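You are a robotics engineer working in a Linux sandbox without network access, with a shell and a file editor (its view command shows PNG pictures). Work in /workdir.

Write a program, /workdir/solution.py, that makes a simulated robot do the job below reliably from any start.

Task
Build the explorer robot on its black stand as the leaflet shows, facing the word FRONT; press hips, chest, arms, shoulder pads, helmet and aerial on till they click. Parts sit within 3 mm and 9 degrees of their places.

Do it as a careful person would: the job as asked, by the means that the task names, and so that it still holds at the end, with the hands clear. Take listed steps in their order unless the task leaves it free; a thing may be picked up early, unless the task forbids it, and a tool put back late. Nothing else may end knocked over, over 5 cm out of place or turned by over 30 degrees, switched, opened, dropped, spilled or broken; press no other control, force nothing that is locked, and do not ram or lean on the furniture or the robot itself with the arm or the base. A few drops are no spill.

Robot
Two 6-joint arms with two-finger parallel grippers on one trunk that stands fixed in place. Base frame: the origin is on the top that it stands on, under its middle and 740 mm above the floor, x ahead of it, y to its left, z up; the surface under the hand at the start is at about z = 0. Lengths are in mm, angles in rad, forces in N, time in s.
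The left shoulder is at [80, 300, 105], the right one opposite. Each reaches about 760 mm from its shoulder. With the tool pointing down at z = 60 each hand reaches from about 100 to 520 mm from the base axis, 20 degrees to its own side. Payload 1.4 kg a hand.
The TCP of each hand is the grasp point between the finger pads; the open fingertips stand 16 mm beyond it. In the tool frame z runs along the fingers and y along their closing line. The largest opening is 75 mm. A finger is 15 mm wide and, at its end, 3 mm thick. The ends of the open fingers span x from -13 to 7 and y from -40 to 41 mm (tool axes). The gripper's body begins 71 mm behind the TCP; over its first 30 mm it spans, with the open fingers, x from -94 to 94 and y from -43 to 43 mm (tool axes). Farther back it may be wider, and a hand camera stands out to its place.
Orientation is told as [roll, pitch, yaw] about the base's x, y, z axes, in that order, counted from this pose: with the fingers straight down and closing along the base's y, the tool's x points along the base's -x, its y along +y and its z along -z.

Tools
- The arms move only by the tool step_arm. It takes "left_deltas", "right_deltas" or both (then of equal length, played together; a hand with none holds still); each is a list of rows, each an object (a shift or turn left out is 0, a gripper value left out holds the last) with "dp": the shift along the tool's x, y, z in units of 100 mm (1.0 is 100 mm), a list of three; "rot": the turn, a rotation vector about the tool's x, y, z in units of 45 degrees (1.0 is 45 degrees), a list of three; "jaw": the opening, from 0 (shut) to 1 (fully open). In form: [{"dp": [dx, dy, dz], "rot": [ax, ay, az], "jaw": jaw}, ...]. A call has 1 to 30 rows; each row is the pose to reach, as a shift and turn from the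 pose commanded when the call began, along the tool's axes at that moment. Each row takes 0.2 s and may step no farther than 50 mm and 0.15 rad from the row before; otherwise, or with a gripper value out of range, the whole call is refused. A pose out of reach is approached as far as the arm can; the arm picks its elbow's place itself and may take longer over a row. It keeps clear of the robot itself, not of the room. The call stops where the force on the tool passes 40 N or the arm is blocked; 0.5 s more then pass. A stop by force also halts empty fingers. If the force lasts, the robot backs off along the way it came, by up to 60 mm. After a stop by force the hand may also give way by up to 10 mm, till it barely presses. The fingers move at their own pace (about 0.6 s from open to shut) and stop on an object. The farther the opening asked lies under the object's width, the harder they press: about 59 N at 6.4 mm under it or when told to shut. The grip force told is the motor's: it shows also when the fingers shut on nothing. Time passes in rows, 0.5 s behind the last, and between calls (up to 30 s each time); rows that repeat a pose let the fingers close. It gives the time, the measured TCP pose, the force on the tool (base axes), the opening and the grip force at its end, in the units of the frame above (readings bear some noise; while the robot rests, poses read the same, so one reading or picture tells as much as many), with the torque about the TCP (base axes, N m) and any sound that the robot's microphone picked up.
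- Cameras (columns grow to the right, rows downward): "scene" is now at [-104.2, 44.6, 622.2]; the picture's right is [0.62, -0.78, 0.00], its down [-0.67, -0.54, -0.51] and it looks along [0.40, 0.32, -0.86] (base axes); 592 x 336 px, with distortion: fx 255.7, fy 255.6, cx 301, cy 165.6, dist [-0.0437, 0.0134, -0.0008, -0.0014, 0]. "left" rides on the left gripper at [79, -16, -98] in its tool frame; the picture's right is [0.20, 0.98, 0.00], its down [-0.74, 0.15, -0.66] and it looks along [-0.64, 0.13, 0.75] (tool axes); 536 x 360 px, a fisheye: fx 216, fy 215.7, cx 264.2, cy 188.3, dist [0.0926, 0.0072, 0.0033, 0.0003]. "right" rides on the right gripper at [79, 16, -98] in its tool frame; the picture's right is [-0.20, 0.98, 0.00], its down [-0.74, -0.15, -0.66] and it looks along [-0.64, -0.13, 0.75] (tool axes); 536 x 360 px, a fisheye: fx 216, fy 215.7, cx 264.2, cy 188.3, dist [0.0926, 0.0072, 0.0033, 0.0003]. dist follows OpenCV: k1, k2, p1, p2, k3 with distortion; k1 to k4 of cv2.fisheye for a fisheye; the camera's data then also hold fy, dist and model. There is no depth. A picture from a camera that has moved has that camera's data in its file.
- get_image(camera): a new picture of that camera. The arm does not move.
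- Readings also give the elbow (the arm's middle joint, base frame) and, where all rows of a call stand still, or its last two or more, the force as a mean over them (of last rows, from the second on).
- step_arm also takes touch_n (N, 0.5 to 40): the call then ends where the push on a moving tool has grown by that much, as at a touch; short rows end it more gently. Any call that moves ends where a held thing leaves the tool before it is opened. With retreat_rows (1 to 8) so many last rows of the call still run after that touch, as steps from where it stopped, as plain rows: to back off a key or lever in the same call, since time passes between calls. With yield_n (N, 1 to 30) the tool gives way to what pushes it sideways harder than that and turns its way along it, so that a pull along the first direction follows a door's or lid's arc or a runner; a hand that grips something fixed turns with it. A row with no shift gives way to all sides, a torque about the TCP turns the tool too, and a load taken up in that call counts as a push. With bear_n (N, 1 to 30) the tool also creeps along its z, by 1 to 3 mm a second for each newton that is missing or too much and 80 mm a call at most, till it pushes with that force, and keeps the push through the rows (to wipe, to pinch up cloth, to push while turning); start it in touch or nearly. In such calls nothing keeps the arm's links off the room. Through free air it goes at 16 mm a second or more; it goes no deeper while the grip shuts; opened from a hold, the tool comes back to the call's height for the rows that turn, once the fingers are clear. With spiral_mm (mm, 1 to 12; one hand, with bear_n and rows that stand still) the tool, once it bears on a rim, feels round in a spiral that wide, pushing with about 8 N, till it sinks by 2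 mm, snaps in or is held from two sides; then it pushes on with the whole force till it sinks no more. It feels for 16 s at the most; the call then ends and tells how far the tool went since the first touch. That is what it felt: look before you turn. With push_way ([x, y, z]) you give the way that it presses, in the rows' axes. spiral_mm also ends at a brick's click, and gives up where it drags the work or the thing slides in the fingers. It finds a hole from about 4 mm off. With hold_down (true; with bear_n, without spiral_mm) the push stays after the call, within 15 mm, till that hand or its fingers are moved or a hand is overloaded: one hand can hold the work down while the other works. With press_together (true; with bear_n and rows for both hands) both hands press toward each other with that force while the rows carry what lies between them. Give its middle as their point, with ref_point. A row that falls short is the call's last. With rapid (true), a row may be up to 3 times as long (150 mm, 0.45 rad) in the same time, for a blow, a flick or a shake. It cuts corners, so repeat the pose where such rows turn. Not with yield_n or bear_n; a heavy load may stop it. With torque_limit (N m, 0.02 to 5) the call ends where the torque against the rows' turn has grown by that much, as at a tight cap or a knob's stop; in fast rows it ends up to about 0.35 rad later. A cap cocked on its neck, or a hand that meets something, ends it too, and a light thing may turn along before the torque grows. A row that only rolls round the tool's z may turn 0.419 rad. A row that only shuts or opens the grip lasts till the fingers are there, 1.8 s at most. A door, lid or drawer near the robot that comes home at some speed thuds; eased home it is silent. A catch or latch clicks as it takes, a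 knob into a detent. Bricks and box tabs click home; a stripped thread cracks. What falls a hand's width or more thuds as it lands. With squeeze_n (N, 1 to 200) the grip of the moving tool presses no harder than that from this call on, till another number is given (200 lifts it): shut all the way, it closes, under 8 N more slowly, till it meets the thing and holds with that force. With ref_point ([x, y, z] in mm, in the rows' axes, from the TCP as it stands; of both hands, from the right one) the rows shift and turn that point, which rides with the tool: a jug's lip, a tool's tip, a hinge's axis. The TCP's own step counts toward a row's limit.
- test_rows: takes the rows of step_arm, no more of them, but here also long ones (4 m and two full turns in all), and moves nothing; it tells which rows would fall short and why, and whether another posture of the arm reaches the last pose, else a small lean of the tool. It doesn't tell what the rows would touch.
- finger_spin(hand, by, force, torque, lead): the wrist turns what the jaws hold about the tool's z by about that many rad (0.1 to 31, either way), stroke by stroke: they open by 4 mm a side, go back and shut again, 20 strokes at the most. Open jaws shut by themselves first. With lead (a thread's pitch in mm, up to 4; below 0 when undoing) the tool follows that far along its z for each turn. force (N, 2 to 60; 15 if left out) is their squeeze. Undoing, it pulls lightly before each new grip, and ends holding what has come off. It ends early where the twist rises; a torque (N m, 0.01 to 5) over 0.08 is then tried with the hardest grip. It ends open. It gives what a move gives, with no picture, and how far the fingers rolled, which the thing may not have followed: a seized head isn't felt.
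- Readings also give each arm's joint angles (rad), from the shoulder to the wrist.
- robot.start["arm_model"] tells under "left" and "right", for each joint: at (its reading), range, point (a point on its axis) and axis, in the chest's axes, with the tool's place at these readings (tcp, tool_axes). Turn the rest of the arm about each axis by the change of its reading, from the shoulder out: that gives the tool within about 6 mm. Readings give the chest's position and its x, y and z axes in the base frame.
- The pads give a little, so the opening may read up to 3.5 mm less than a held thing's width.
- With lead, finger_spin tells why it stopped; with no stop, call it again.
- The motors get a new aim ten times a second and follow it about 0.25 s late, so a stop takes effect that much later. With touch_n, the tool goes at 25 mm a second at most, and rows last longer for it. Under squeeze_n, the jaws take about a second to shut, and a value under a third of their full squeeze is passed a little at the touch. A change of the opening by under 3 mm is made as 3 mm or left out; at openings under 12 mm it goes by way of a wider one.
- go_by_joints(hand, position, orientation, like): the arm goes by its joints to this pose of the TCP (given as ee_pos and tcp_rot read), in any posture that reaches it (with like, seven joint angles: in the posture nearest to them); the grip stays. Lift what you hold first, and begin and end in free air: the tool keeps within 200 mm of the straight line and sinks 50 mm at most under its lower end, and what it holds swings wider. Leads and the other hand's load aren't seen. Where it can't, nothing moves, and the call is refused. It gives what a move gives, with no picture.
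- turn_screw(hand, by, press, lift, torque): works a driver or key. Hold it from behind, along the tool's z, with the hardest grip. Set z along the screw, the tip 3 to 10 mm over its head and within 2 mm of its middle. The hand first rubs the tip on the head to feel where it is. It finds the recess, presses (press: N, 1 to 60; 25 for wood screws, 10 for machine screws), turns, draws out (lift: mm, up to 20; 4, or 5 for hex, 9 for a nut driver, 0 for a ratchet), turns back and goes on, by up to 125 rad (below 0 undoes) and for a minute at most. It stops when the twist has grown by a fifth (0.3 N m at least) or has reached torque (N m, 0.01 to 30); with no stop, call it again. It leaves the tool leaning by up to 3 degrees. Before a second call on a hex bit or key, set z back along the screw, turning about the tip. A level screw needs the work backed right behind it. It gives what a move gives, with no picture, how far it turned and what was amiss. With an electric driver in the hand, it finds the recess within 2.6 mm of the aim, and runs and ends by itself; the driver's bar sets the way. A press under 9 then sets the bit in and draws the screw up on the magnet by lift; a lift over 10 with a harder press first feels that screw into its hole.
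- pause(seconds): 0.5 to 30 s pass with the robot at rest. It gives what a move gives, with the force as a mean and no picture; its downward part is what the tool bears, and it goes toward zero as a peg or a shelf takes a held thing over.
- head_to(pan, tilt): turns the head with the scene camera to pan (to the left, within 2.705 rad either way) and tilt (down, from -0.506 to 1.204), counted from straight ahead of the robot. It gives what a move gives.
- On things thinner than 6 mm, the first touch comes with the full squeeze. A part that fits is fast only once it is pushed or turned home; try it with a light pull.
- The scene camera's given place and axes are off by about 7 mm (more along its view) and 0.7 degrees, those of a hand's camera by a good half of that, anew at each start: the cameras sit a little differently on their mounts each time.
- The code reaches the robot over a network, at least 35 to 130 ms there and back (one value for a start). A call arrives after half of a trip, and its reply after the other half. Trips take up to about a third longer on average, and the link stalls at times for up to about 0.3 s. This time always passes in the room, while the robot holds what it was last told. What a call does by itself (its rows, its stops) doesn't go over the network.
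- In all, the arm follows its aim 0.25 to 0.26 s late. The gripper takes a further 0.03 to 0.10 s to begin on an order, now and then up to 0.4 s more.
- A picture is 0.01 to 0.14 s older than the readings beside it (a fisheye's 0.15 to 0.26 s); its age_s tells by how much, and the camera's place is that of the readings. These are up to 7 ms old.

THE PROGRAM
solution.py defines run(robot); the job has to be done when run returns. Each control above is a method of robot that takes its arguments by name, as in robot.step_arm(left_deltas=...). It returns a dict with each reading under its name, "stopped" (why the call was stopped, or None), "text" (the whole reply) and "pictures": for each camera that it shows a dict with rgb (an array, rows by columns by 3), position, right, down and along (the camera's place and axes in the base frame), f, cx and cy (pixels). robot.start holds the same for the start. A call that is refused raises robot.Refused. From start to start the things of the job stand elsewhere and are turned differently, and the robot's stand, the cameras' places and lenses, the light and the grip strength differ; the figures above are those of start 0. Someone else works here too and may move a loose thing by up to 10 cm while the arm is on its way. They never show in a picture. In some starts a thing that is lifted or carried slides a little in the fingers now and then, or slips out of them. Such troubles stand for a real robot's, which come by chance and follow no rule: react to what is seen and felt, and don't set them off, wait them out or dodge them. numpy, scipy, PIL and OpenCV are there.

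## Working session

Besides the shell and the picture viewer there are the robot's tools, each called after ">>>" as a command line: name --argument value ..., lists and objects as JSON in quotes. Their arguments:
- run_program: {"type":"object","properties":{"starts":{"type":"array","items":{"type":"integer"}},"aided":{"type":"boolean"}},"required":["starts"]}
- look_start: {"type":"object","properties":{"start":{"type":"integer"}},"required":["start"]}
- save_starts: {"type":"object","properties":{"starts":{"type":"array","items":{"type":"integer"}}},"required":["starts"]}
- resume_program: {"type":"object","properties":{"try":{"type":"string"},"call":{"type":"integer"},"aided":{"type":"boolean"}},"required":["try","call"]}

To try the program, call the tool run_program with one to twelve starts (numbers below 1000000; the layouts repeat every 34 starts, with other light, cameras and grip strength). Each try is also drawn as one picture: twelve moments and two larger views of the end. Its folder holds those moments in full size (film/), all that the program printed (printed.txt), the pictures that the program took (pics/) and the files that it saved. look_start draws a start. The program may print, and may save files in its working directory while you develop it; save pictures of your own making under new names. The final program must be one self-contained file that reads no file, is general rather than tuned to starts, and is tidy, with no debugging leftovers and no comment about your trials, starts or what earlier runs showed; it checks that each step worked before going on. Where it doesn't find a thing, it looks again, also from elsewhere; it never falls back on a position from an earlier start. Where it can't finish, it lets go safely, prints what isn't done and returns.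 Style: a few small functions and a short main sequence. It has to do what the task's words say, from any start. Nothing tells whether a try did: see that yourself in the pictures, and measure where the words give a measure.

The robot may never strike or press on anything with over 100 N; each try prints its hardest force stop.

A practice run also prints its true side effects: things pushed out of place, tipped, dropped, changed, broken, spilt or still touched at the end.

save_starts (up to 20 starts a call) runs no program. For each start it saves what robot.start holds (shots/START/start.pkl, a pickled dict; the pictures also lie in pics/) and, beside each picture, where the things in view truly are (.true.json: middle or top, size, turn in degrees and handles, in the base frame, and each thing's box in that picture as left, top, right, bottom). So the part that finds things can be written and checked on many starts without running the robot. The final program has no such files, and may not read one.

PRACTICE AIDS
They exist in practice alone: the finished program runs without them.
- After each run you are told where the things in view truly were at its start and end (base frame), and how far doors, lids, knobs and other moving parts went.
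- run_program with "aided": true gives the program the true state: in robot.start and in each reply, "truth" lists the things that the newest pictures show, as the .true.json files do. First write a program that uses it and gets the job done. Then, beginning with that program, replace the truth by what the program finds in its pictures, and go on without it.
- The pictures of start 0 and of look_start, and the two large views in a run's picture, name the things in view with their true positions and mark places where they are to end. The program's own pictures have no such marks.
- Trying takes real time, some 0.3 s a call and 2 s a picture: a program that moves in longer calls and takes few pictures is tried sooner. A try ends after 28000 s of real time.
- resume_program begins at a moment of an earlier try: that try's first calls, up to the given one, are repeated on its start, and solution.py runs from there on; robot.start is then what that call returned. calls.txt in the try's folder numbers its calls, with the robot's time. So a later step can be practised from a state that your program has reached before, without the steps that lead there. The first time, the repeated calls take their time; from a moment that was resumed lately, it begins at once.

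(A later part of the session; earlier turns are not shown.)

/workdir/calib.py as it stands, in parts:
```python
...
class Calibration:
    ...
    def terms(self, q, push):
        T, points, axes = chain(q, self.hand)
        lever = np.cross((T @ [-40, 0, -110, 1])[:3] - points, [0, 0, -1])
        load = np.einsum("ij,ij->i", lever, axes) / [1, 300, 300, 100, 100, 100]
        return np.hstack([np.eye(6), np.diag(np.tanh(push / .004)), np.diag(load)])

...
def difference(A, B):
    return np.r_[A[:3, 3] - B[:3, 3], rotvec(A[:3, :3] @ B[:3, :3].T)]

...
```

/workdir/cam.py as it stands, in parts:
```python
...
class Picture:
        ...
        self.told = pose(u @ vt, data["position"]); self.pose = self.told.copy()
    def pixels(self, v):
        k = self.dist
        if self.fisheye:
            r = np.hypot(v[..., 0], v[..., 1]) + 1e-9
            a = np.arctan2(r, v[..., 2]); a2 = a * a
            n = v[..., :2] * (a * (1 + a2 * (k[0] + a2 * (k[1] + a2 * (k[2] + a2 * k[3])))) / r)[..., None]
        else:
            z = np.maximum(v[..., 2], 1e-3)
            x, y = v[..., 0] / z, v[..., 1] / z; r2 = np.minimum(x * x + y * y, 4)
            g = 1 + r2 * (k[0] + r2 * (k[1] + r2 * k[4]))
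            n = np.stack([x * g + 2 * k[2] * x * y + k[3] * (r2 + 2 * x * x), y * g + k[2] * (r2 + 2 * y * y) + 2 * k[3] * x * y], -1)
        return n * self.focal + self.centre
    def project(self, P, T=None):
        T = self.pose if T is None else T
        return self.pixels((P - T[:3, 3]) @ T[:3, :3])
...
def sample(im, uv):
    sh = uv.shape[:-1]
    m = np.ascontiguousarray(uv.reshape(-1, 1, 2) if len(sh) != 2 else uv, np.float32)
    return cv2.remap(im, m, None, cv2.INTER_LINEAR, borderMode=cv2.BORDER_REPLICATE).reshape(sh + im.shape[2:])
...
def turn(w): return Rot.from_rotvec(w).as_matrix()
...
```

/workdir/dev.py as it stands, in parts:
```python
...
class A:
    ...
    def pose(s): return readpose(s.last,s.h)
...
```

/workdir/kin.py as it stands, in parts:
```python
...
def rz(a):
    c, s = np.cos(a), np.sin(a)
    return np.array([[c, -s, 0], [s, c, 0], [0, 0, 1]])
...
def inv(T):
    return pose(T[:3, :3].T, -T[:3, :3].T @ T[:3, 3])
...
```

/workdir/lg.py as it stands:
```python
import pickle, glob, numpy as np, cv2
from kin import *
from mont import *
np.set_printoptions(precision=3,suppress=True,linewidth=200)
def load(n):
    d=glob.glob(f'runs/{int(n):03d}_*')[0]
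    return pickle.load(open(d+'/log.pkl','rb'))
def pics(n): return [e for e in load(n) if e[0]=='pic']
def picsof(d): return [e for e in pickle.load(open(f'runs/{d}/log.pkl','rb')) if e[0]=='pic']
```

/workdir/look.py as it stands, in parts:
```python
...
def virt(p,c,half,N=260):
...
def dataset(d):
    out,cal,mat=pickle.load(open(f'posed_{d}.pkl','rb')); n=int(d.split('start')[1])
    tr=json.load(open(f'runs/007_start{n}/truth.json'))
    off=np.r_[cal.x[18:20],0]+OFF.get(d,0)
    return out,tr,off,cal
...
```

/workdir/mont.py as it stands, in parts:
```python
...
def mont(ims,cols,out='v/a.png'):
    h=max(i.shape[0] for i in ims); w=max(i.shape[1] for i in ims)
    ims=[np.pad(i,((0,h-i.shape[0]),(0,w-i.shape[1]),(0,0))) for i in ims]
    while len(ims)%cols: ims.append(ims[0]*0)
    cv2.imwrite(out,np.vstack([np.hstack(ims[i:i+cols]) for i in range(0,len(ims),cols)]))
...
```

View /workdir/v/a.png

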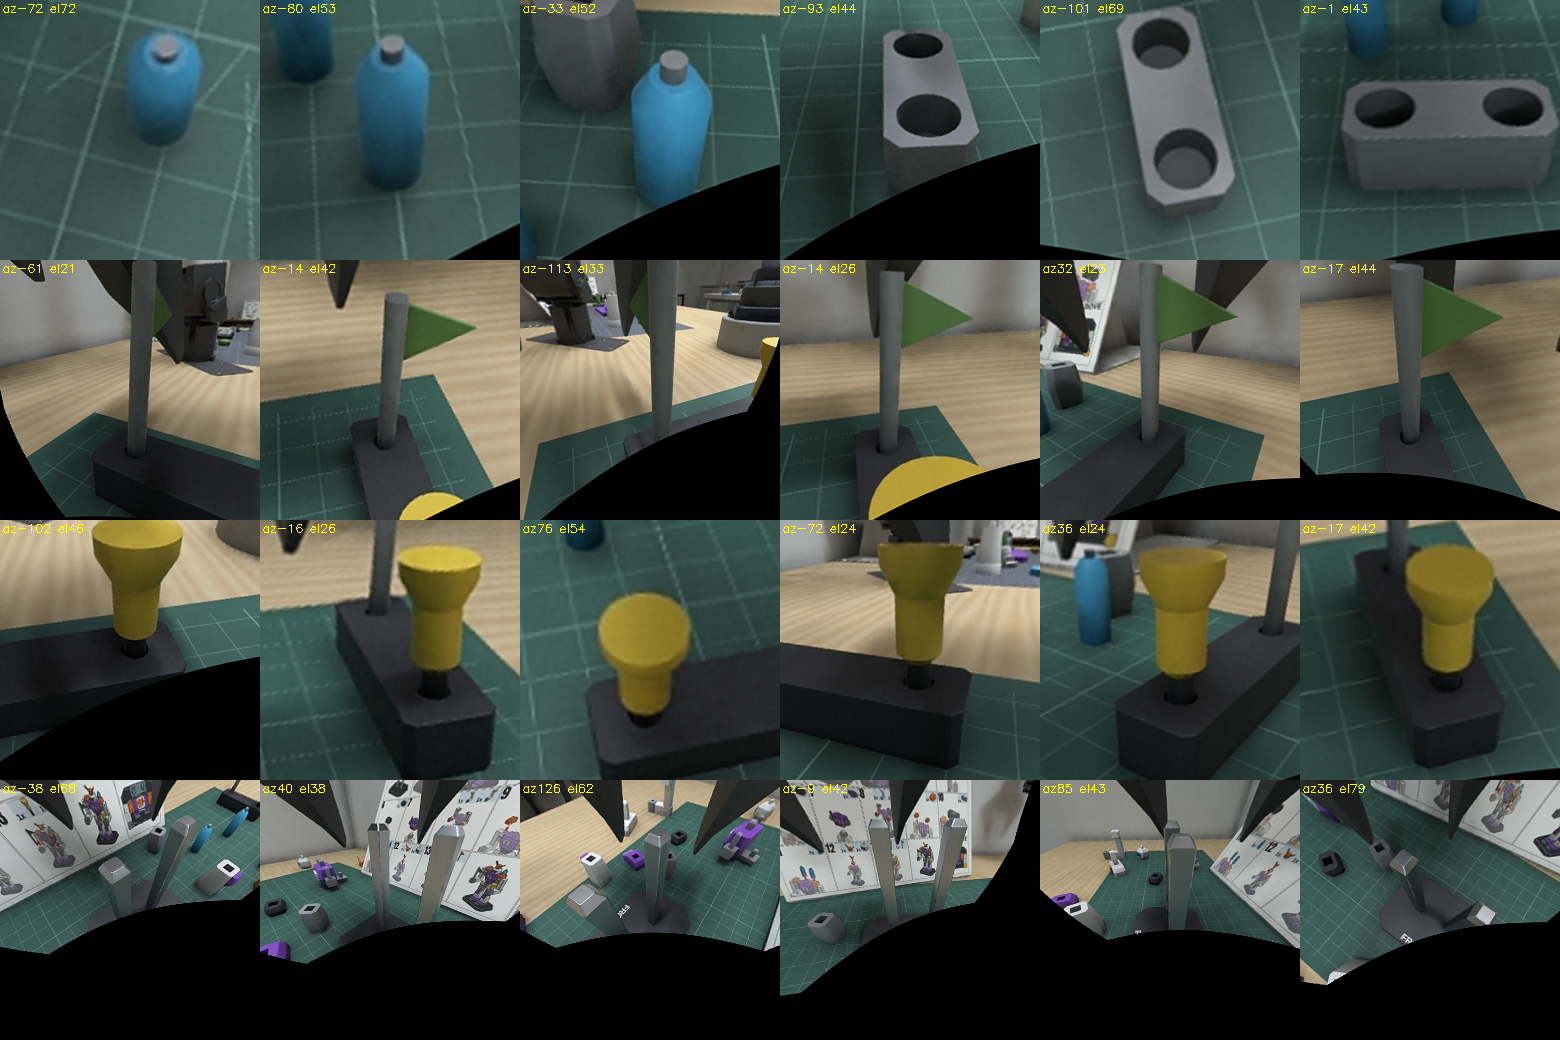

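```bash
cd /workdir; cat > shapes.py <<'E'
from calib import *
from scipy.spatial import ConvexHull

PAINTS = ["white", "grey", "black", "purple", "orange", "blue", "yellow", "green", "mat", "wood", "hole", "any"]
HOLE, ANY = PAINTS.index("hole"), PAINTS.index("any")

def ring(z, wx, wy, c=0.0, x=0.0, y=0.0):
    """Corners of a level rectangle, cut off by c."""
    a, b = wx / 2, wy / 2
    return [(x + i * u, y + j * v, z) for u, v in ([(a - c, b), (a, b - c)] if c else [(a, b)]) for i in (-1, 1) for j in (-1, 1)]

def disc(z, d, x=0.0, y=0.0):
    return [(x + d / 2 * np.cos(a), y + d / 2 * np.sin(a), z) for a in np.arange(16) * np.pi / 8]

def block(z0, z1, *size, **at):
    return ring(z0, *size, **at) + ring(z1, *size, **at)

def rod(z0, z1, d, **at):
    return disc(z0, d, **at) + disc(z1, d, **at)

def peg(z0, z1, w, tip, **at):
    return block(z0, z1 - tip, w, w, **at) + ring(z1, w - 2 * tip * .6, w - 2 * tip * .6, **at)

class Shape:
    """A union of painted convex solids."""

    def __init__(self, *solids):
        self.solids = solids
        self.points = np.vstack([p for _, p in solids]).astype(float)
        planes, first, paint, edges, start = [], [], [], [], 0
        for name, points in solids:
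            hull = ConvexHull(points)
            alike = (np.abs(hull.equations[:, None] - hull.equations) < [.02, .02, .02, .3]).all(-1)
            faces, face = np.unique(alike.argmax(1), return_inverse=True)
            for i, corners in enumerate(hull.simplices):
                for k, j in enumerate(hull.neighbors[i]):
                    if face[i] < face[j]:
                        edges.append([*np.delete(corners, k) + start, face[i] + len(planes), face[j] + len(planes)])
            first.append(len(planes)); planes += list(hull.equations[faces]); paint += [PAINTS.index(name)] * len(faces)
            start += len(points)
        self.planes, self.first, self.paint, self.edges = map(np.array, (planes, first, paint, edges))
        self.solid = np.searchsorted(self.first, np.arange(len(planes)), "right") - 1
        self.low, self.high = self.points.min(0), self.points.max(0)
        self.middle, self.radius = (self.low + self.high) / 2, np.linalg.norm(self.high - self.low) / 2

    def cast(self, T, origin, rays):
        """Distance along each ray to the shape standing at T (inf for a miss), and the face that it meets."""
        o, r = (origin - T[:3, 3]) @ T[:3, :3], rays @ T[:3, :3]
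        reach, face = np.full(len(r), np.inf), np.zeros(len(r), int)
        v = self.middle - o
        near = np.nonzero(v @ v - np.maximum(r @ v, 0) ** 2 < self.radius ** 2)[0]
        if len(near):
            slope = (r[near] @ self.planes[:, :3].T).astype(np.float32) + np.float32(1e-9)
            t = -(self.planes[:, :3] @ o + self.planes[:, 3]).astype(np.float32) / slope
            enter = np.where(slope < 0, t, -np.inf)
            a = np.maximum.reduceat(enter, self.first, 1)
            a[(a > np.minimum.reduceat(np.where(slope > 0, t, np.inf), self.first, 1)) | (a < 0)] = np.inf
            reach[near] = a.min(1)
            face[near] = np.where(self.solid == a.argmin(1)[:, None], enter, -np.inf).argmax(1)
        return reach, face

    def gap(self, T, points):
        """How far points lie outside the shape (at least); below zero inside."""
        local = (points - T[:3, 3]) @ T[:3, :3]
        return np.maximum.reduceat(local @ self.planes[:, :3].T + self.planes[:, 3], self.first, -1).min(-1)

def apply(T, points):
    return points @ T[:3, :3].T + T[:3, 3]

def unit(v):
    return v / np.linalg.norm(v, axis=-1, keepdims=True)
E
cat > fit.py <<'E'
from shapes import *

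class Outline:
    """Points on the edges of a shape that a picture can show, each with the paints expected on its two sides."""

    def __init__(self, shape, T, pic, others=(), spacing=3.0):
        eye = pic.pose[:3, 3]; self.pic = pic
        facing = shape.planes @ (inv(T) @ pic.pose[:, 3]) > 0
        a, b, f, g = shape.edges.T
        sharp = np.einsum("ij,ij->i", shape.planes[f, :3], shape.planes[g, :3]) < .9
        a, b, f, g = shape.edges[(facing[f] != facing[g]) | (facing[f] & sharp)].T
        corners = pic.project(apply(T, shape.points))
        count = np.minimum(np.linalg.norm(corners[a] - corners[b], axis=1) / spacing + .65, 60).astype(int)
        part = (np.arange(count.sum()) - np.repeat(np.cumsum(count) - count, count) + .5) / np.repeat(count, count)
        a, b, f = (np.repeat(v, count) for v in (a, b, f))
        P = apply(T, shape.points[a] + (shape.points[b] - shape.points[a]) * part[:, None])
        along = unit(shape.points[b] - shape.points[a]) @ T[:3, :3].T
        ray, far = unit(P - eye), np.linalg.norm(P - eye, axis=1)
        side = unit(np.cross(ray, along) + 1e-9)
        rays = unit(np.vstack([ray - side * .002, ray + side * .002]))
        reach, face = shape.cast(T, eye, rays)
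        paint, own = np.where(reach < np.inf, shape.paint[face], ANY), reach < np.inf
        for other, U in others:
            d, k = other.cast(U, eye, rays)
            paint, own, reach = np.where(d < reach, other.paint[k], paint), own & (reach <= d), np.minimum(d, reach)
        reach, face, paint, own = (v.reshape(2, -1) for v in (reach, face, paint, own))
        seen = (own & (shape.solid[face] == shape.solid[f])).any(0) & (reach > far * .985).all(0)
        seen |= (own & (shape.solid[face] == shape.solid[f])).all(0) & (reach > far * .95).all(0)
        flush = own.all(0) & (paint[0] == paint[1]) & ((shape.planes[face[0], :3] * shape.planes[face[1], :3]).sum(1) > .9)
        uv = pic.project(P)
        keep = seen & ~flush & pic.shows(uv)
        self.points, self.uv, self.paint, self.source = P[keep], uv[keep], paint[:, keep], (a[keep], b[keep], part[keep])
        step = pic.project(P + along * .1)[keep] - self.uv
        across = pic.project(P + side * .1)[keep] - self.uv
        self.normal = unit(step[:, ::-1] * [1, -1] + 1e-12)
        gain = (across * self.normal).sum(1) * 10
        self.normal *= np.sign(gain)[:, None]
        self.slope = side[keep] * np.abs(gain)[:, None]
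        self.weight = np.where(self.paint[0] == self.paint[1], .3, 1.0)

    def motion(self, pivot):
        """Pixels that each edge point moves across its edge for a shift, and a turn about pivot, of the shape."""
        return np.hstack([self.slope, np.cross(self.points - pivot, self.slope)])

    def profile(self, reach):
        """How well the picture shows each edge at half-pixel steps across it."""
        n = int(2 * reach); s = np.arange(-n - 5, n + 6) / 2
        uv = self.uv[:, None] + self.normal[:, None] * s[:, None]
        along = self.normal[:, None, ::-1] * [1, -1]
        c = sum(sample(self.pic.rgb, uv + k * along) for k in (-1, 0, 1)) / 3
        cut = lambda v, k: v[:, 5 + k:v.shape[1] - 5 + k]
        level = np.sqrt(cut(c, 0).sum(-1) + 30) * .8
        fine, wide = (np.linalg.norm(cut(c, k) - cut(c, -k), axis=-1) / level for k in (2, 5))
        peak = cut(np.pad(fine, ((0, 0), (5, 5)), "edge"), -2) + cut(np.pad(fine, ((0, 0), (5, 5)), "edge"), 2)
        strong = np.minimum(fine, wide) * np.clip(2 * fine / (peak + 1e-3), 0, 1.5) ** 2
        score = strong / (strong + 1.5)
        if self.pic.paints is not None:
            x, y = (np.clip(np.rint(uv[..., k]).astype(int), 0, self.pic.rgb.shape[1 - k] - 1) for k in (0, 1))
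            for k, way in ((0, -4), (1, 4)):
                mine, facing = self.paint[k], self.paint[1 - k]
                like = cut(self.pic.paints[y, x, np.where(mine == ANY, facing, mine)[:, None]], way)
                score *= np.where((mine == ANY)[:, None], 1 - .5 * like, .15 + .85 * like)
        return score, fine

    def misses(self, reach):
        """Pixels from each edge point to the edge that the picture shows, and how far that can be trusted."""
        score, fine = self.profile(reach + .5)
        s = (np.arange(fine.shape[1]) - fine.shape[1] // 2) / 2
        l, m, r = fine[:, :-2], fine[:, 1:-1], fine[:, 2:]
        value = score[:, 1:-1] * (m >= l) * (m > r)
        i, k = np.arange(len(m)), (value / (1 + (s[1:-1] / reach) ** 2)).argmax(1)
        l, m, r = l[i, k], m[i, k], r[i, k]
        return s[1:-1][k] + np.clip((r - l) / (2 * m - l - r + 1e-6), -1, 1) / 4, value[i, k] * self.weight

def moved(T, d, pivot):
    return pose(p=pivot + d[:3]) @ pose(turn(d[3:])) @ pose(p=-pivot) @ T

def search(shape, T, pics, axes, spans, others=(), pivot=None, steps=7):
    """The best pose on a lattice about T; axes are the six-vectors of shift and turn along which it spans."""
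    pivot = apply(T, shape.middle) if pivot is None else pivot
    lattice = np.stack(np.meshgrid(*[np.linspace(-s, s, 2 * steps + 1) for s in spans]), -1).reshape(-1, len(spans)) @ axes
    total = np.zeros(len(lattice))
    for pic in pics:
        line = Outline(shape, T, pic, others, 4.0)
        if len(line.uv):
            offset = np.rint(2 * line.motion(pivot) @ lattice.T).astype(int)
            n = min(np.abs(offset).max() + 1, 120)
            score = line.profile(n / 2)[0]
            width = int(n / steps / 2) * 2 + 1
            score = cv2.blur(cv2.dilate(score, np.ones((1, width), np.uint8)), (width, 1))
            total += line.weight @ np.take_along_axis(score, np.clip(offset, -n, n) + n, 1)
    return moved(T, lattice[total.argmax()], pivot)

def refine(shape, T, pics, info, others=(), anchor=None, reaches=(3, 2, 1.5, 1.5)):
    """Fits the edges; info (6 by 6) ties the pose to anchor. Gives the pose, the share of edges found and their number."""
    anchor = T if anchor is None else anchor
    for reach in reaches:
        pivot = T[:3, 3]; J, e, w, full = [np.zeros((0, 6))], [[]], [[]], [[]]
        for pic in pics:
            line = Outline(shape, T, pic, others)
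            if len(line.uv):
                miss, trust = line.misses(reach)
                J.append(line.motion(pivot)); e.append(miss); w.append(trust); full.append(line.weight)
        J, e, w, full = (np.concatenate(v) for v in (J, e, w, full))
        d, off = np.zeros(6), difference(anchor, T)
        for scale in (reach / 2, reach / 3, reach / 3):
            W = w / (1 + ((e - J @ d) / scale) ** 2) ** 2
            d = np.linalg.solve(J.T * W @ J + info, J.T * W @ e + info @ off)
        T = moved(T, d, pivot)
    return T, float(W.sum() / (full.sum() + 3)), float(full.sum())

LEVEL = np.eye(6)[[0, 1, 5]]
STANDING = np.diag([1e-2, 1e-2, 1e4, 1e7, 1e7, 3.0])
E
python - <<'E'
s=open('/workdir/cam.py').read()
s=s.replace("    def pixels(self, v):","""    paints = None
    def shows(self, uv, rim=3):
        return ((uv > rim) & (uv < np.array(self.rgb.shape[1::-1]) - 1 - rim)).all(-1)
    def pixels(self, v):""")
open('/workdir/cam.py','w').write(s)
E
cat > mods.py <<'E'
from shapes import *
def knee(z0,z1,z2,w0,w1,w2,y0,y1,y2,yb=-9): return [(s*w/2,y,z) for z,w,yy in((z0,w0,y0),(z1,w1,y1),(z2,w2,y2)) for y in (yy,yb) for s in(-1,1)]
M={}
def model(**p):
    def d(f): M[f.__name__]=(f,p); return f
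    return d
@model(w=28,l=44,c=4,y=-7,h=7,w2=24,l2=24,c2=3,y2=0,H=16,hole=11,tw=22,tl=10,ty=-32,th=5,tH=8,tc=2,tw2=20,tl2=6,ty2=-31)
def boot(w,l,c,y,h,w2,l2,c2,y2,H,hole,tw,tl,ty,th,tH,tc,tw2,tl2,ty2):
    return [('purple',block(0,h,w,l,c,y=y)+ring(H,w2,l2,c2,y=y2)),('grey',block(0,th,tw,tl,tc,y=ty)+ring(tH,tw2,tl2,1.5,y=ty2)),('hole',block(H,H+.05,hole,hole))]
@model(w0=25,l0=26,c0=4,z1=14,w1=28,l1=30,c1=5,y1=0,w2=22,l2=22,c2=4,H=44,hole=11,k0=26,k1=34,k2=44,kw0=11,kw1=18,kw2=12,ky0=-17,ky1=-22,ky2=-16)
def shin(w0,l0,c0,z1,w1,l1,c1,y1,w2,l2,c2,H,hole,k0,k1,k2,kw0,kw1,kw2,ky0,ky1,ky2):
    return [('white',ring(0,w0,l0,c0)+ring(z1,w1,l1,c1,y=y1)+ring(H,w2,l2,c2)),('purple',knee(k0,k1,k2,kw0,kw1,kw2,ky0,ky1,ky2,-11.5)),('hole',block(H,H+.05,hole,hole))]
@model(w0=22,c0=4,z1=20,w1=26,c1=5,w2=23,c2=4,H=36,hole=11)
def thigh(w0,c0,z1,w1,c1,w2,c2,H,hole):
    return [('grey',ring(0,w0,w0,c0)+ring(z1,w1,w1,c1)+ring(H,w2,w2,c2)),('hole',block(H,H+.05,hole,hole))]
@model(w0=30,l0=22,c0=4,z1=8,w1=34,l1=26,c1=5,w2=30,l2=22,c2=4,H=16,hole=12)
def waist(w0,l0,c0,z1,w1,l1,c1,w2,l2,c2,H,hole):
    return [('black',ring(0,w0,l0,c0)+ring(z1,w1,l1,c1)+ring(H,w2,l2,c2)),('hole',block(H,H+.05,hole,hole))]
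@model(w0=66,l0=26,c0=5,z1=13,w1=68,l1=28,c1=5,w2=58,l2=22,c2=4,H=20,pw=10,pH=50,pt=3,bw=16,b0=3,b1=16,by=-18)
def hip(w0,l0,c0,z1,w1,l1,c1,w2,l2,c2,H,pw,pH,pt,bw,b0,b1,by):
    return [('white',ring(0,w0,l0,c0)+ring(z1,w1,l1,c1)+ring(H,w2,l2,c2)),('white',peg(H,pH,pw,pt)),('orange',block(b0,b1,bw,6,y=by+3))]
@model(w0=40,l0=28,c0=5,z1=34,w1=56,l1=36,c1=7,w2=48,l2=28,c2=5,H=46,nw=11,nH=58,nt=3,sx=37,sw=19,sl=20,s0=14,s1=28,pw=8,pH=52,pt=2.5,px=37,dw=22,d0=16,d1=34,dy=-20,by=31,bl=28,bw=22,b0=10,b1=16,qy=33,qw=8,qH=28)
def chest(w0,l0,c0,z1,w1,l1,c1,w2,l2,c2,H,nw,nH,nt,sx,sw,sl,s0,s1,pw,pH,pt,px,dw,d0,d1,dy,by,bl,bw,b0,b1,qy,qw,qH):
    return [('purple',ring(0,w0,l0,c0)+ring(z1,w1,l1,c1)+ring(H,w2,l2,c2)),('grey',peg(H,nH,nw,nt)),('white',block(d0,d1,dw,6,y=dy+3)),('grey',block(b0,b1,bw,bl,y=by)),('grey',peg(b1,qH,qw,2.5,y=qy))]+[('grey',v) for s in(-1,1) for v in(block(s0,s1,sw,sl,x=s*sx),peg(s1,pH,pw,pt,x=s*px))]
def arm(s,H,b0,bw,bl,bx,hole,ux,uw,ul,fh,fw,fl,fy,hw,hl,hh,hy,hd,fc,hc,uc):
    return [('white',block(b0,H,bw,bl,x=s*bx)),('white',block(fh,H,uw,ul,uc,x=s*ux)),('white',block(0,fh,fw,fl,fc,x=s*ux,y=fy)),('grey',block(0,hh,hw,hl,hc,x=s*ux,y=hy)),('hole',block(H,H+.05,hole,hole)),('hole',rod(hh,hh+.05,hd,x=s*ux,y=hy))]
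AP=dict(H=75,b0=61,bw=18,bl=18,bx=0,hole=9,ux=18,uw=17,ul=18,fh=16,fw=18,fl=44,fy=-12,hw=20,hl=20,hh=20,hy=-45,hd=9,fc=2,hc=3,uc=2)
M['larm']=(lambda **p:arm(1,**p),AP); M['rarm']=(lambda **p:arm(-1,**p),AP)
@model(w=20,l=28,c=4,h=9,w2=12,l2=18,c2=3,H=16)
def pad(w,l,c,h,w2,l2,c2,H): return [('orange',block(0,h,w,l,c)+ring(H,w2,l2,c2))]
@model(w0=24,c0=5,z1=7,w=32,l=30,c=6,z2=20,w3=18,c3=4,H=28,pw=6,pH=38,vw=22,v0=9,v1=18,vy=-17)
def helmet(w0,c0,z1,w,l,c,z2,w3,c3,H,pw,pH,vw,v0,v1,vy):
    return [('white',ring(0,w0,w0,c0)+block(z1,z2,w,l,c)+ring(H,w3,w3,c3)),('white',peg(H,pH,pw,2)),('blue',block(v0,v1,vw,5,y=vy+2.5))]
@model(d0=13,z0=3,d=16,z1=35,d2=9,z2=42,vd=5.5,H=46)
def tank(d0,z0,d,z1,d2,z2,vd,H): return [('blue',disc(0,d0)+rod(z0,z1,d)+disc(z2,d2)),('grey',rod(z2,H,vd))]
@model(w=59,l=24,c=4,H=22,x=19,d=17)
def backpack(w,l,c,H,x,d): return [('grey',block(0,H,w,l,c))]+[('hole',rod(H,H+.05,d,x=s*x)) for s in(-1,1)]
@model(d=8,H=88,z0=62,z1=86,zt=74,xt=32)
def flag(d,H,z0,z1,zt,xt): return [('grey',rod(0,H,d)),('green',[(x,y,z) for y in(-.5,.5) for x,z in((4,z0),(4,z1),(xt,zt))])]
@model(d=8,z0=20,d1=14,z1=42,z2=52,d2=22,H=57)
def lantern(d,z0,d1,z1,z2,d2,H): return [('black',rod(0,z0,d)),('yellow',rod(z0,z1,d1)),('yellow',disc(z1,d1)+rod(z2,H,d2))]
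@model(w=132,l=96,c=20,h=8,w2=124,l2=88,c2=18,H=16,y=0,px=18.5,pw=10,pH=124,pt=3)
def stand(w,l,c,h,w2,l2,c2,H,y,px,pw,pH,pt): return [('black',block(0,h,w,l,c,y=y)+ring(H,w2,l2,c2,y=y))]+[('grey',peg(H,pH,pw,pt,x=s*px)) for s in(-1,1)]
@model(w=24,l=100,c=3,H=20,y=38,d=9.5)
def rack(w,l,c,H,y,d): return [('black',block(0,H,w,l,c))]+[('hole',rod(H,H+.05,d,y=s*y)) for s in(-1,1)]
E
cat > mfit.py <<'E'
from look import *
import look
from fit import *
from mods import M
import os,sys
NAMES=dict(larm='arm',rarm='arm',rack='lantern')
def draw(shape,T,p,half=None,N=260,others=()):
    im,pr=virt(p,apply(T,shape.middle),half or shape.radius*1.1,N)
    l=Outline(shape,T,p,others,1.5)
    for u in pr(l.points): cv2.circle(im,(int(u[0]*8),int(u[1]*8)),5,(0,255,255),-1,cv2.LINE_AA,3)
    return im
def allviews(name):
    V=[]
    for d in ('012_start0','012_start2'):
        out,tr,off,cal=dataset(d); seen=0
        for t in tr:
            if NAMES.get(name,name) in t['name']:
                if name=='larm' and t['centre'][0]>300 or name=='rarm' and t['centre'][0]<300: continue
                c=np.array(t['centre'])+off; ps=[]
                for o in out:
                    p=o[1]; dist=np.linalg.norm(p.pose[:3,3]-c)
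                    if o[2] and p.shows(p.project(c),10) and (o[0]==t['name']+str(t['centre']) or dist<LIM.get(name,0)): ps.append(p)
                if ps: V.append([t,c,ps])
    return V
LIM=dict(stand=260,helmet=280,chest=200,aerial=330,rack=170)
def fitmodel(name,iters=6,show=6,fixed=(),wide=True):
    f,par=M[name]; par=dict(par); fn=f'm_{name}.pkl'; V=allviews(name); Ts=None
    if os.path.exists(fn):
        old,Ts=pickle.load(open(fn,'rb'))
        if len(Ts)!=len(V): Ts=None
    p0=dict(par); sh=Shape(*f(**par))
    if Ts is None:
        Ts=[]
        for t,c,ps in V:
            R=rz(np.radians(t['yaw'])); T=pose(R,c-R@sh.middle); T[2,3]=t['foot_top_z'][0]
            if name=='rack': T=pose(R,[*(c+R@[0,38,0])[:2],0])
            for sp in (12,4): T=search(sh,T,ps,LEVEL,(sp,sp,.03),steps=10)
            Ts.append(T)
    keys=[k for k in par if k not in fixed]; n=len(keys); info=STANDING if name not in('flag','lantern') else np.diag([1e-2,1e-2,1,30,30,3.])
    for it in range(iters):
        sh=Shape(*f(**par)); D=[(np.vstack([p for _,p in f(**{**par,k:par[k]+.01})])-sh.points)*100 for k in keys]
        N=n+6*len(V); H=np.zeros((N,N)); g=np.zeros(N); H[:n,:n]=np.eye(n)*.3; g[:n]=[.3*(p0[k]-par[k]) for k in keys]
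        reach=max(1.5,5-it*.6) if wide else 1.5; sw=0; sn=0
        for j,(t,c,ps) in enumerate(V):
            s=slice(n+6*j,n+6*j+6); H[s,s]+=info
            for p in ps:
                l=Outline(sh,Ts[j],p); 
                if len(l.uv)<5: continue
                e,w=l.misses(reach); a,b,u=l.source; J=np.zeros((len(e),N))
                for i,d in enumerate(D): J[:,i]=(((d[a]+(d[b]-d[a])*u[:,None])@Ts[j][:3,:3].T)*l.slope).sum(1)
                J[:,s]=l.motion(Ts[j][:3,3]); W=w/(1+(e/(reach/2))**2)**2; sw+=W.sum(); sn+=l.weight.sum()
                K=l.normal; A=np.linalg.inv(K.T*W@K+np.eye(2)*8); JW=J.T*W   # small shift of each picture is free
                H+=JW@J-JW@K@A@K.T@JW.T; g+=JW@e-JW@K@A@(K.T*W@e)
        d=np.linalg.solve(H,g)
        for i,k in enumerate(keys): par[k]+=d[i]
        Ts=[moved(T,d[n+6*j:n+6*j+6],T[:3,3]) for j,T in enumerate(Ts)]
    sh=Shape(*f(**par)); sd=np.sqrt(np.diag(np.linalg.inv(H)))[:n] if iters else np.zeros(n)
    print(name,'size',(sh.high-sh.low).round(1),'q %.2f'%(sw/sn) if iters else '',','.join(f'{k}={par[k]:.1f}'+('?' if s>.5 else '') for k,s in zip(keys,sd)))
    print('   off',[((apply(T,sh.middle)-v[1])[:2].round(1).tolist(),round(np.degrees(np.arctan2(T[1,0],T[0,0]))-v[0]['yaw'],1)) for T,v in zip(Ts,V)])
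    pickle.dump((par,Ts),open(fn,'wb'))
    L=[(T,p) for T,v in zip(Ts,V) for p in v[2]]
    return [draw(sh,*L[i]) for i in np.unique(np.linspace(0,len(L)-1,show).round().astype(int))]
if __name__=='__main__':
    ims=[]
    for a in sys.argv[1:]:
        a=a.split(':'); ims+=fitmodel(a[0],int(a[2]) if len(a)>2 else 12,int(a[1]) if len(a)>1 else 6)
    mont(ims,6)
E
time python mfit.py boot shin thigh:3 waist:3 hip | sed 's/np.float64//g'
```

```text
boot size [27.8 52.  15.6] q 0.53 w=27.8,l=44.2,c=2.7,y=-4.1,h=8.6,w2=24.2,l2=26.3,c2=2.5,y2=1.0,H=15.6,hole=10.3,tw=21.7,tl=9.3,ty=-29.4,th=4.6,tH=8.6,tc=1.9,tw2=22.4,tl2=3.1,ty2=-27.8
   off [([-12.4, -5.2], (0.3)), ([-12.7, -5.1], (0.1)), ([-4.6, -2.3], (0.4)), ([-4.6, -2.4], (-0.1))]
shin size [28.  37.3 43.7] q 0.50 w0=27.8,l0=28.8,c0=3.9,z1=15.4,w1=28.0,l1=31.0,c1=3.9,y1=1.1,w2=22.3,l2=23.4,c2=3.2,H=43.6,hole=10.5,k0=23.8,k1=32.9,k2=43.4,kw0=9.0,kw1=17.5,kw2=12.4,ky0=-14.9,ky1=-20.6,ky2=-15.7
   off [([-11.8, -5.4], (0.0)), ([-12.3, -5.7], (-0.7)), ([-4.7, -2.3], (-0.3)), ([-4.8, -2.4], (0.4))]
thigh size [26.  26.  35.7] q 0.54 w0=21.8,c0=3.9,z1=17.7,w1=26.0,c1=4.1,w2=22.1,c2=4.1,H=35.7,hole=10.2
   off [([-11.8, -5.8], (-0.5)), ([-11.8, -5.7], (-0.4)), ([-4.4, -2.0], (-0.2)), ([-4.4, -2.8], (-0.6))]
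waist size [33.8 25.9 15.7] q 0.63 w0=29.4,l0=21.6,c0=3.7,z1=7.8,w1=33.8,l1=25.9,c1=4.0,w2=30.1,l2=22.0,c2=4.1,H=15.7,hole=12.3
   off [([-11.8, -4.9], (-0.1)), ([-4.2, -2.7], (0.4))]
hip size [68.3 31.8 50.2] q 0.50 w0=68.0,l0=28.2,c0=4.2,z1=12.0,w1=68.3,l1=28.5,c1=4.2,w2=58.6,l2=26.4,c2=4.1,H=19.8,pw=11.7,pH=50.2,pt=2.5,bw=15.6,b0=1.7,b1=16.5,by=-17.5
   off [([-12.4, -5.2], (-0.7)), ([-4.6, -2.2], (-0.2))]
real	0m11.648s
user	0m15.248s
sys	0m1.961s
```

View /workdir/v/a.png

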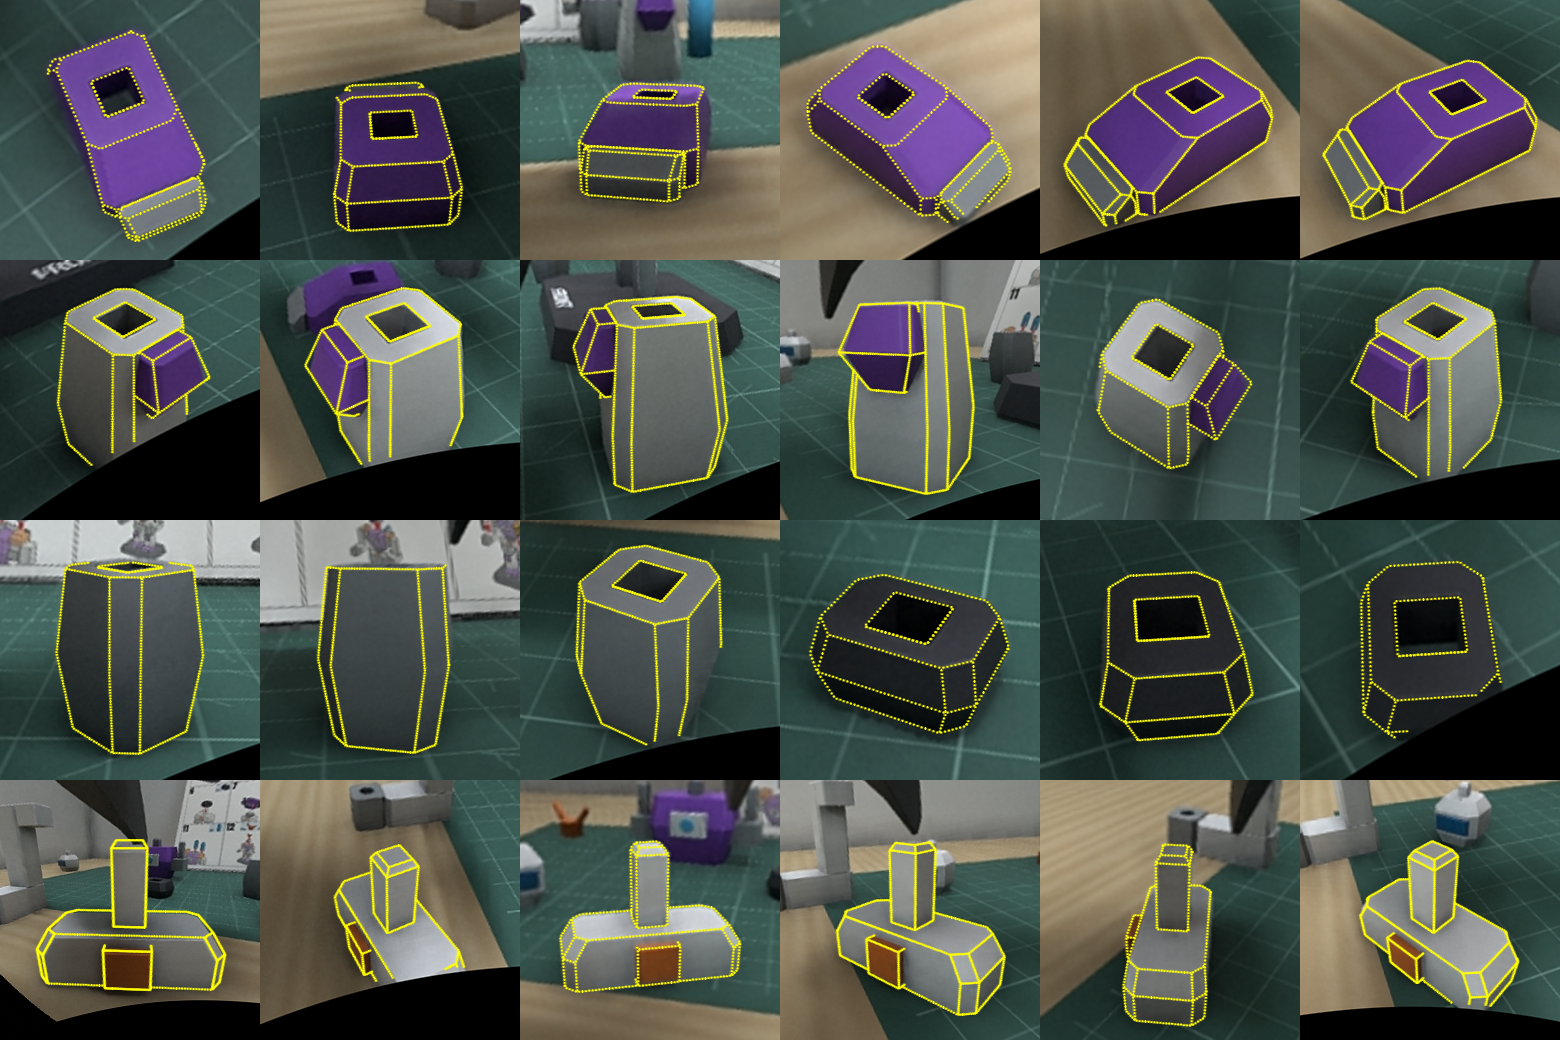

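```bash
cd /workdir; python - <<'E'
s=open('fit.py').read()
a=s.index("        seen = (own"); b=s.index("        flush =")
s=s[:a]+"""        mine = own & (shape.solid[face] == shape.solid[f])
        seen = mine.any(0) & (mine | (reach > far * .985)).all(0)
"""+s[b:]
open('fit.py','w').write(s)
s=open('look.py').read()
s=s.replace("OFF={}","OFF={'012_start0':np.array([-12.1,-5.4,0]),'012_start2':np.array([-4.5,-2.3,0])}").replace("    off=np.r_","    for o in out: o[1].pose[2,3]+=.3\n    off=np.r_")
open('look.py','w').write(s)
E
rm m_*.pkl; python mfit.py boot:1 shin:1 thigh:1 waist:1 hip:1 >/dev/null;  python mfit.py chest larm:3 rarm:3 helmet pad:2 tank:2 backpack:2 | sed 's/np.float64//g'
```

```text
chest size [91.3 64.8 58. ] q 0.47 w0=44.5,l0=29.9,c0=4.2,z1=33.9?,w1=57.6?,l1=34.8,c1=5.1,w2=55.7,l2=29.9,c2=4.9,H=46.0,nw=9.6,nH=58.0,nt=2.3,sx=36.9,sw=17.5,sl=19.9,s0=13.9,s1=29.8,pw=7.1,pH=51.3,pt=-0.0,px=38.7,dw=23.3?,d0=20.1,d1=35.4,dy=-21.1,by=30.0,bl=27.2,bw=22.3?,b0=11.4,b1=15.4,qy=32.3,qw=7.2,qH=27.1
   off [([0.1, 0.1], (0.2)), ([0.2, 0.3], (-0.0))]
larm size [36.4 64.9 74.7] q 0.34 H=74.7,b0=61.8,bw=18.2,bl=16.5,bx=0.4,hole=6.7,ux=17.8,uw=17.8,ul=18.0,fh=15.8,fw=18.6,fl=44.9,fy=-11.6,hw=19.8,hl=19.9,hh=21.6,hy=-44.1,hd=8.7,fc=3.0,hc=2.6,uc=1.4
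   off [([0.3, 1.0], (1.7)), ([-0.4, 0.8], (1.5))]
rarm size [34.6 65.5 75. ] q 0.31 H=75.0,b0=60.6,bw=17.7?,bl=17.8,bx=1.4?,hole=7.4,ux=17.1,uw=17.1,ul=18.1,fh=17.6,fw=17.1,fl=44.9,fy=-11.4,hw=20.0,hl=20.2,hh=22.0,hy=-44.3,hd=8.5,fc=2.5,hc=2.6,uc=0.9
   off [([0.1, 0.4], (-1.3)), ([-0.3, 0.1], (-0.9))]
helmet size [32.3 32.1 38.5] q 0.48 w0=24.4,c0=4.3,z1=7.8,w=32.3,l=29.9,c=4.7,z2=22.9,w3=22.4,c3=4.4,H=29.8,pw=6.1,pH=38.5,vw=22.0,v0=11.2,v1=19.8,vy=-17.1
   off [([0.7, 0.5], (0.7))]
pad size [19.8 27.8 15.8] q 0.55 w=19.8,l=27.8,c=3.0,h=9.8,w2=14.3,l2=18.5,c2=3.1,H=15.8
   off [([-0.3, -0.0], (0.4)), ([-0.0, -0.1], (-0.1)), ([0.2, 0.1], (0.3)), ([0.0, 0.3], (-0.1))]
tank size [16.1 16.1 46.2] q 0.54 d0=13.5,z0=1.3,d=16.1,z1=36.2,d2=9.2,z2=42.2,vd=5.0,H=46.2
   off [([0.3, -0.0], (-3.4)), ([0.4, 0.4], (-3.9)), ([0.3, -0.5], (1.5)), ([0.3, 0.2], (7.2))]
backpack size [59.  24.  21.9] q 0.57 w=59.0,l=24.0,c=4.1,H=21.9,x=18.0,d=16.8
   off [([-0.2, -0.2], (0.1)), ([-0.4, -0.1], (-0.1))]
```

View /workdir/v/a.png

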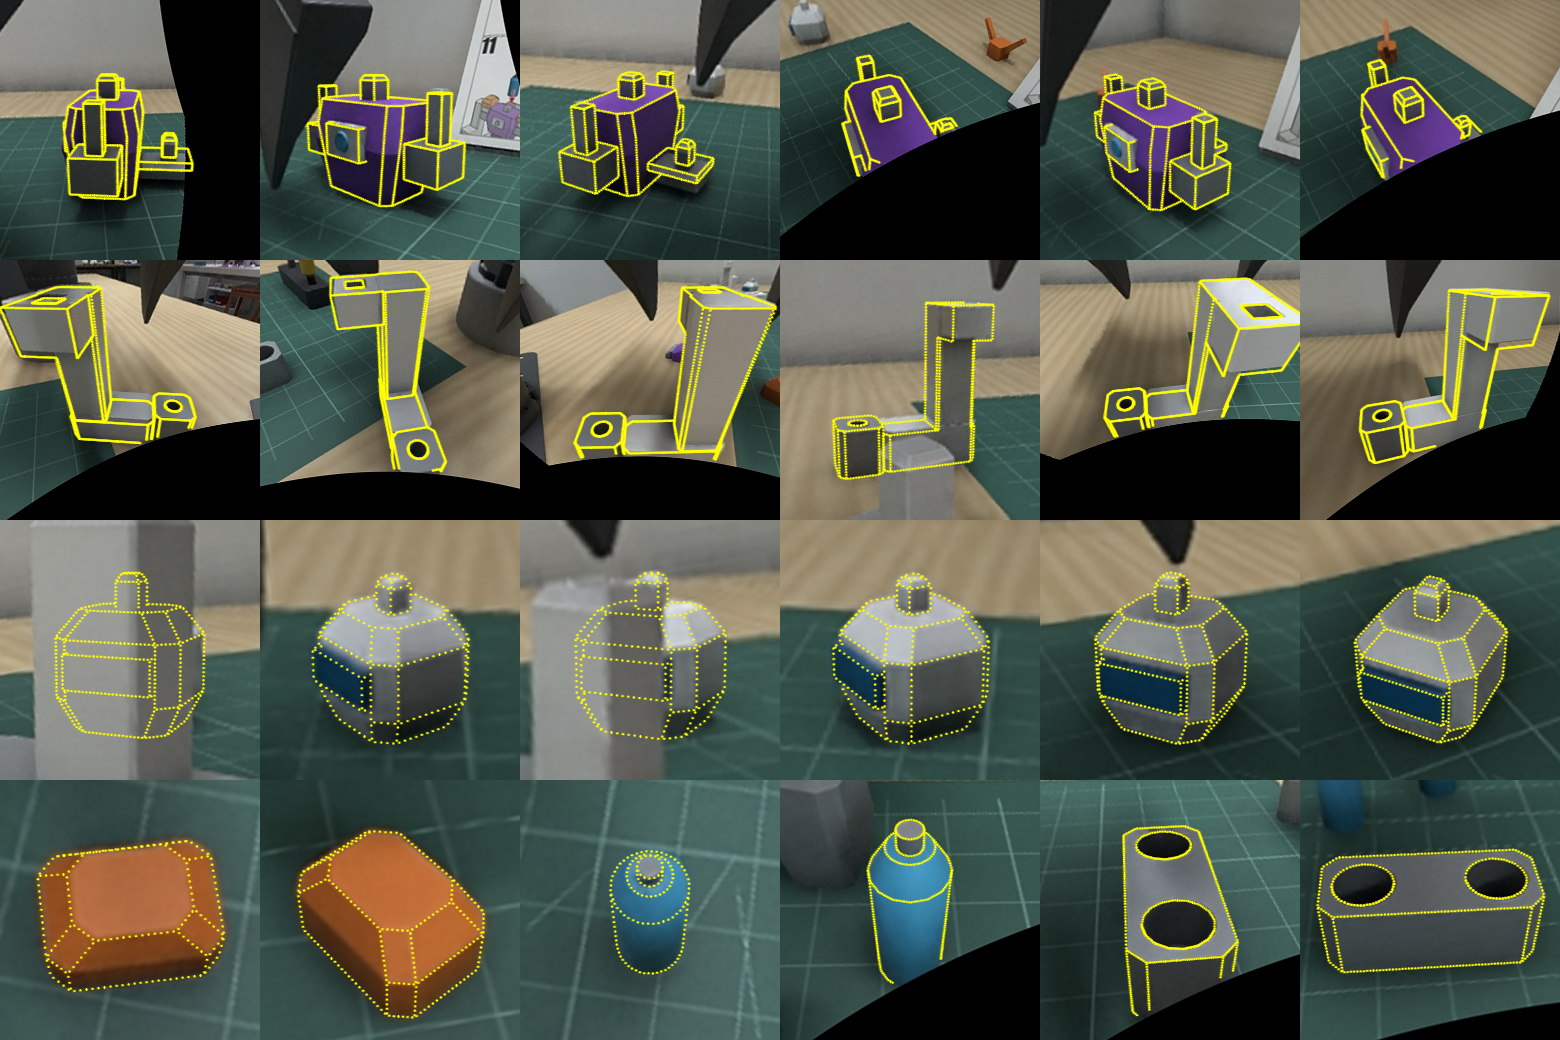

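```bash
cd /workdir; python mfit.py flag:2 lantern:2 rack:2 stand:6 | sed 's/np.float64//g'; cp v/a.png v/b.png; cat > t7.py <<'E'
from mfit import *
ims=[]
for name,idx in (('larm',[1,5,7]),('rarm',[2,3,5])):
    par,Ts=pickle.load(open(f'm_{name}.pkl','rb')); sh=Shape(*M[name][0](**par)); V=allviews(name); L=[(T,p) for T,v in zip(Ts,V) for p in v[2]]
    for i in idx:
        T,p=L[i]; im,pr=virt(p,apply(T,sh.middle+[0,8,8]),sh.radius*1.0,520); im=np.clip((im.astype(float)-60)*2,0,255).astype(np.uint8)
        for u in pr(Outline(sh,T,p,(),5).points): cv2.circle(im,(int(u[0]*8),int(u[1]*8)),8,(0,0,255),-1,cv2.LINE_AA,3)
        ims.append(im)
mont(ims,3)
E
python t7.py
```

```text
flag size [35.5  8.  87.1] q 0.40 d=8.0,H=87.1,z0=62.7,z1=85.4,zt=74.4,xt=31.5
   off [([-0.2, 0.4], (-1.3)), ([-0.3, 0.5], (-1.0))]
lantern size [22.1 22.1 57.1] q 0.44 d=8.1,z0=18.7,d1=13.9,z1=44.1,z2=52.4,d2=22.1,H=57.1
   off [([0.2, -0.1], (-1.5)), ([0.1, -0.2], (2.1))]
rack size [26.2 99.7 19.6] q 0.21 w=26.2,l=99.7,c=3.1,H=19.5,y=37.9,d=8.9
   off [([24.6, -23.8], (-0.2)), ([24.8, -24.0], (-0.3))]
stand size [132.3  94.3 124.3] q 0.26 w=132.3,l=94.3,c=19.3,h=7.6,w2=126.1,l2=85.2,c2=14.1,H=16.1,y=-1.8,px=18.8,pw=9.4,pH=124.3,pt=3.1
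   off [([-1.1, -2.0], (2.3)), ([-1.6, -2.1], (3.3))]Traceback (most recent call last):
  File "/workdir/t7.py", line 6, in <module>
    T,p=L[i]; im,pr=virt(p,apply(T,sh.middle+[0,8,8]),sh.radius*1.0,520); im=np.clip((im.astype(float)-60)*2,0,255).astype(np.uint8)
        ~^^^
IndexError: list index out of range
```

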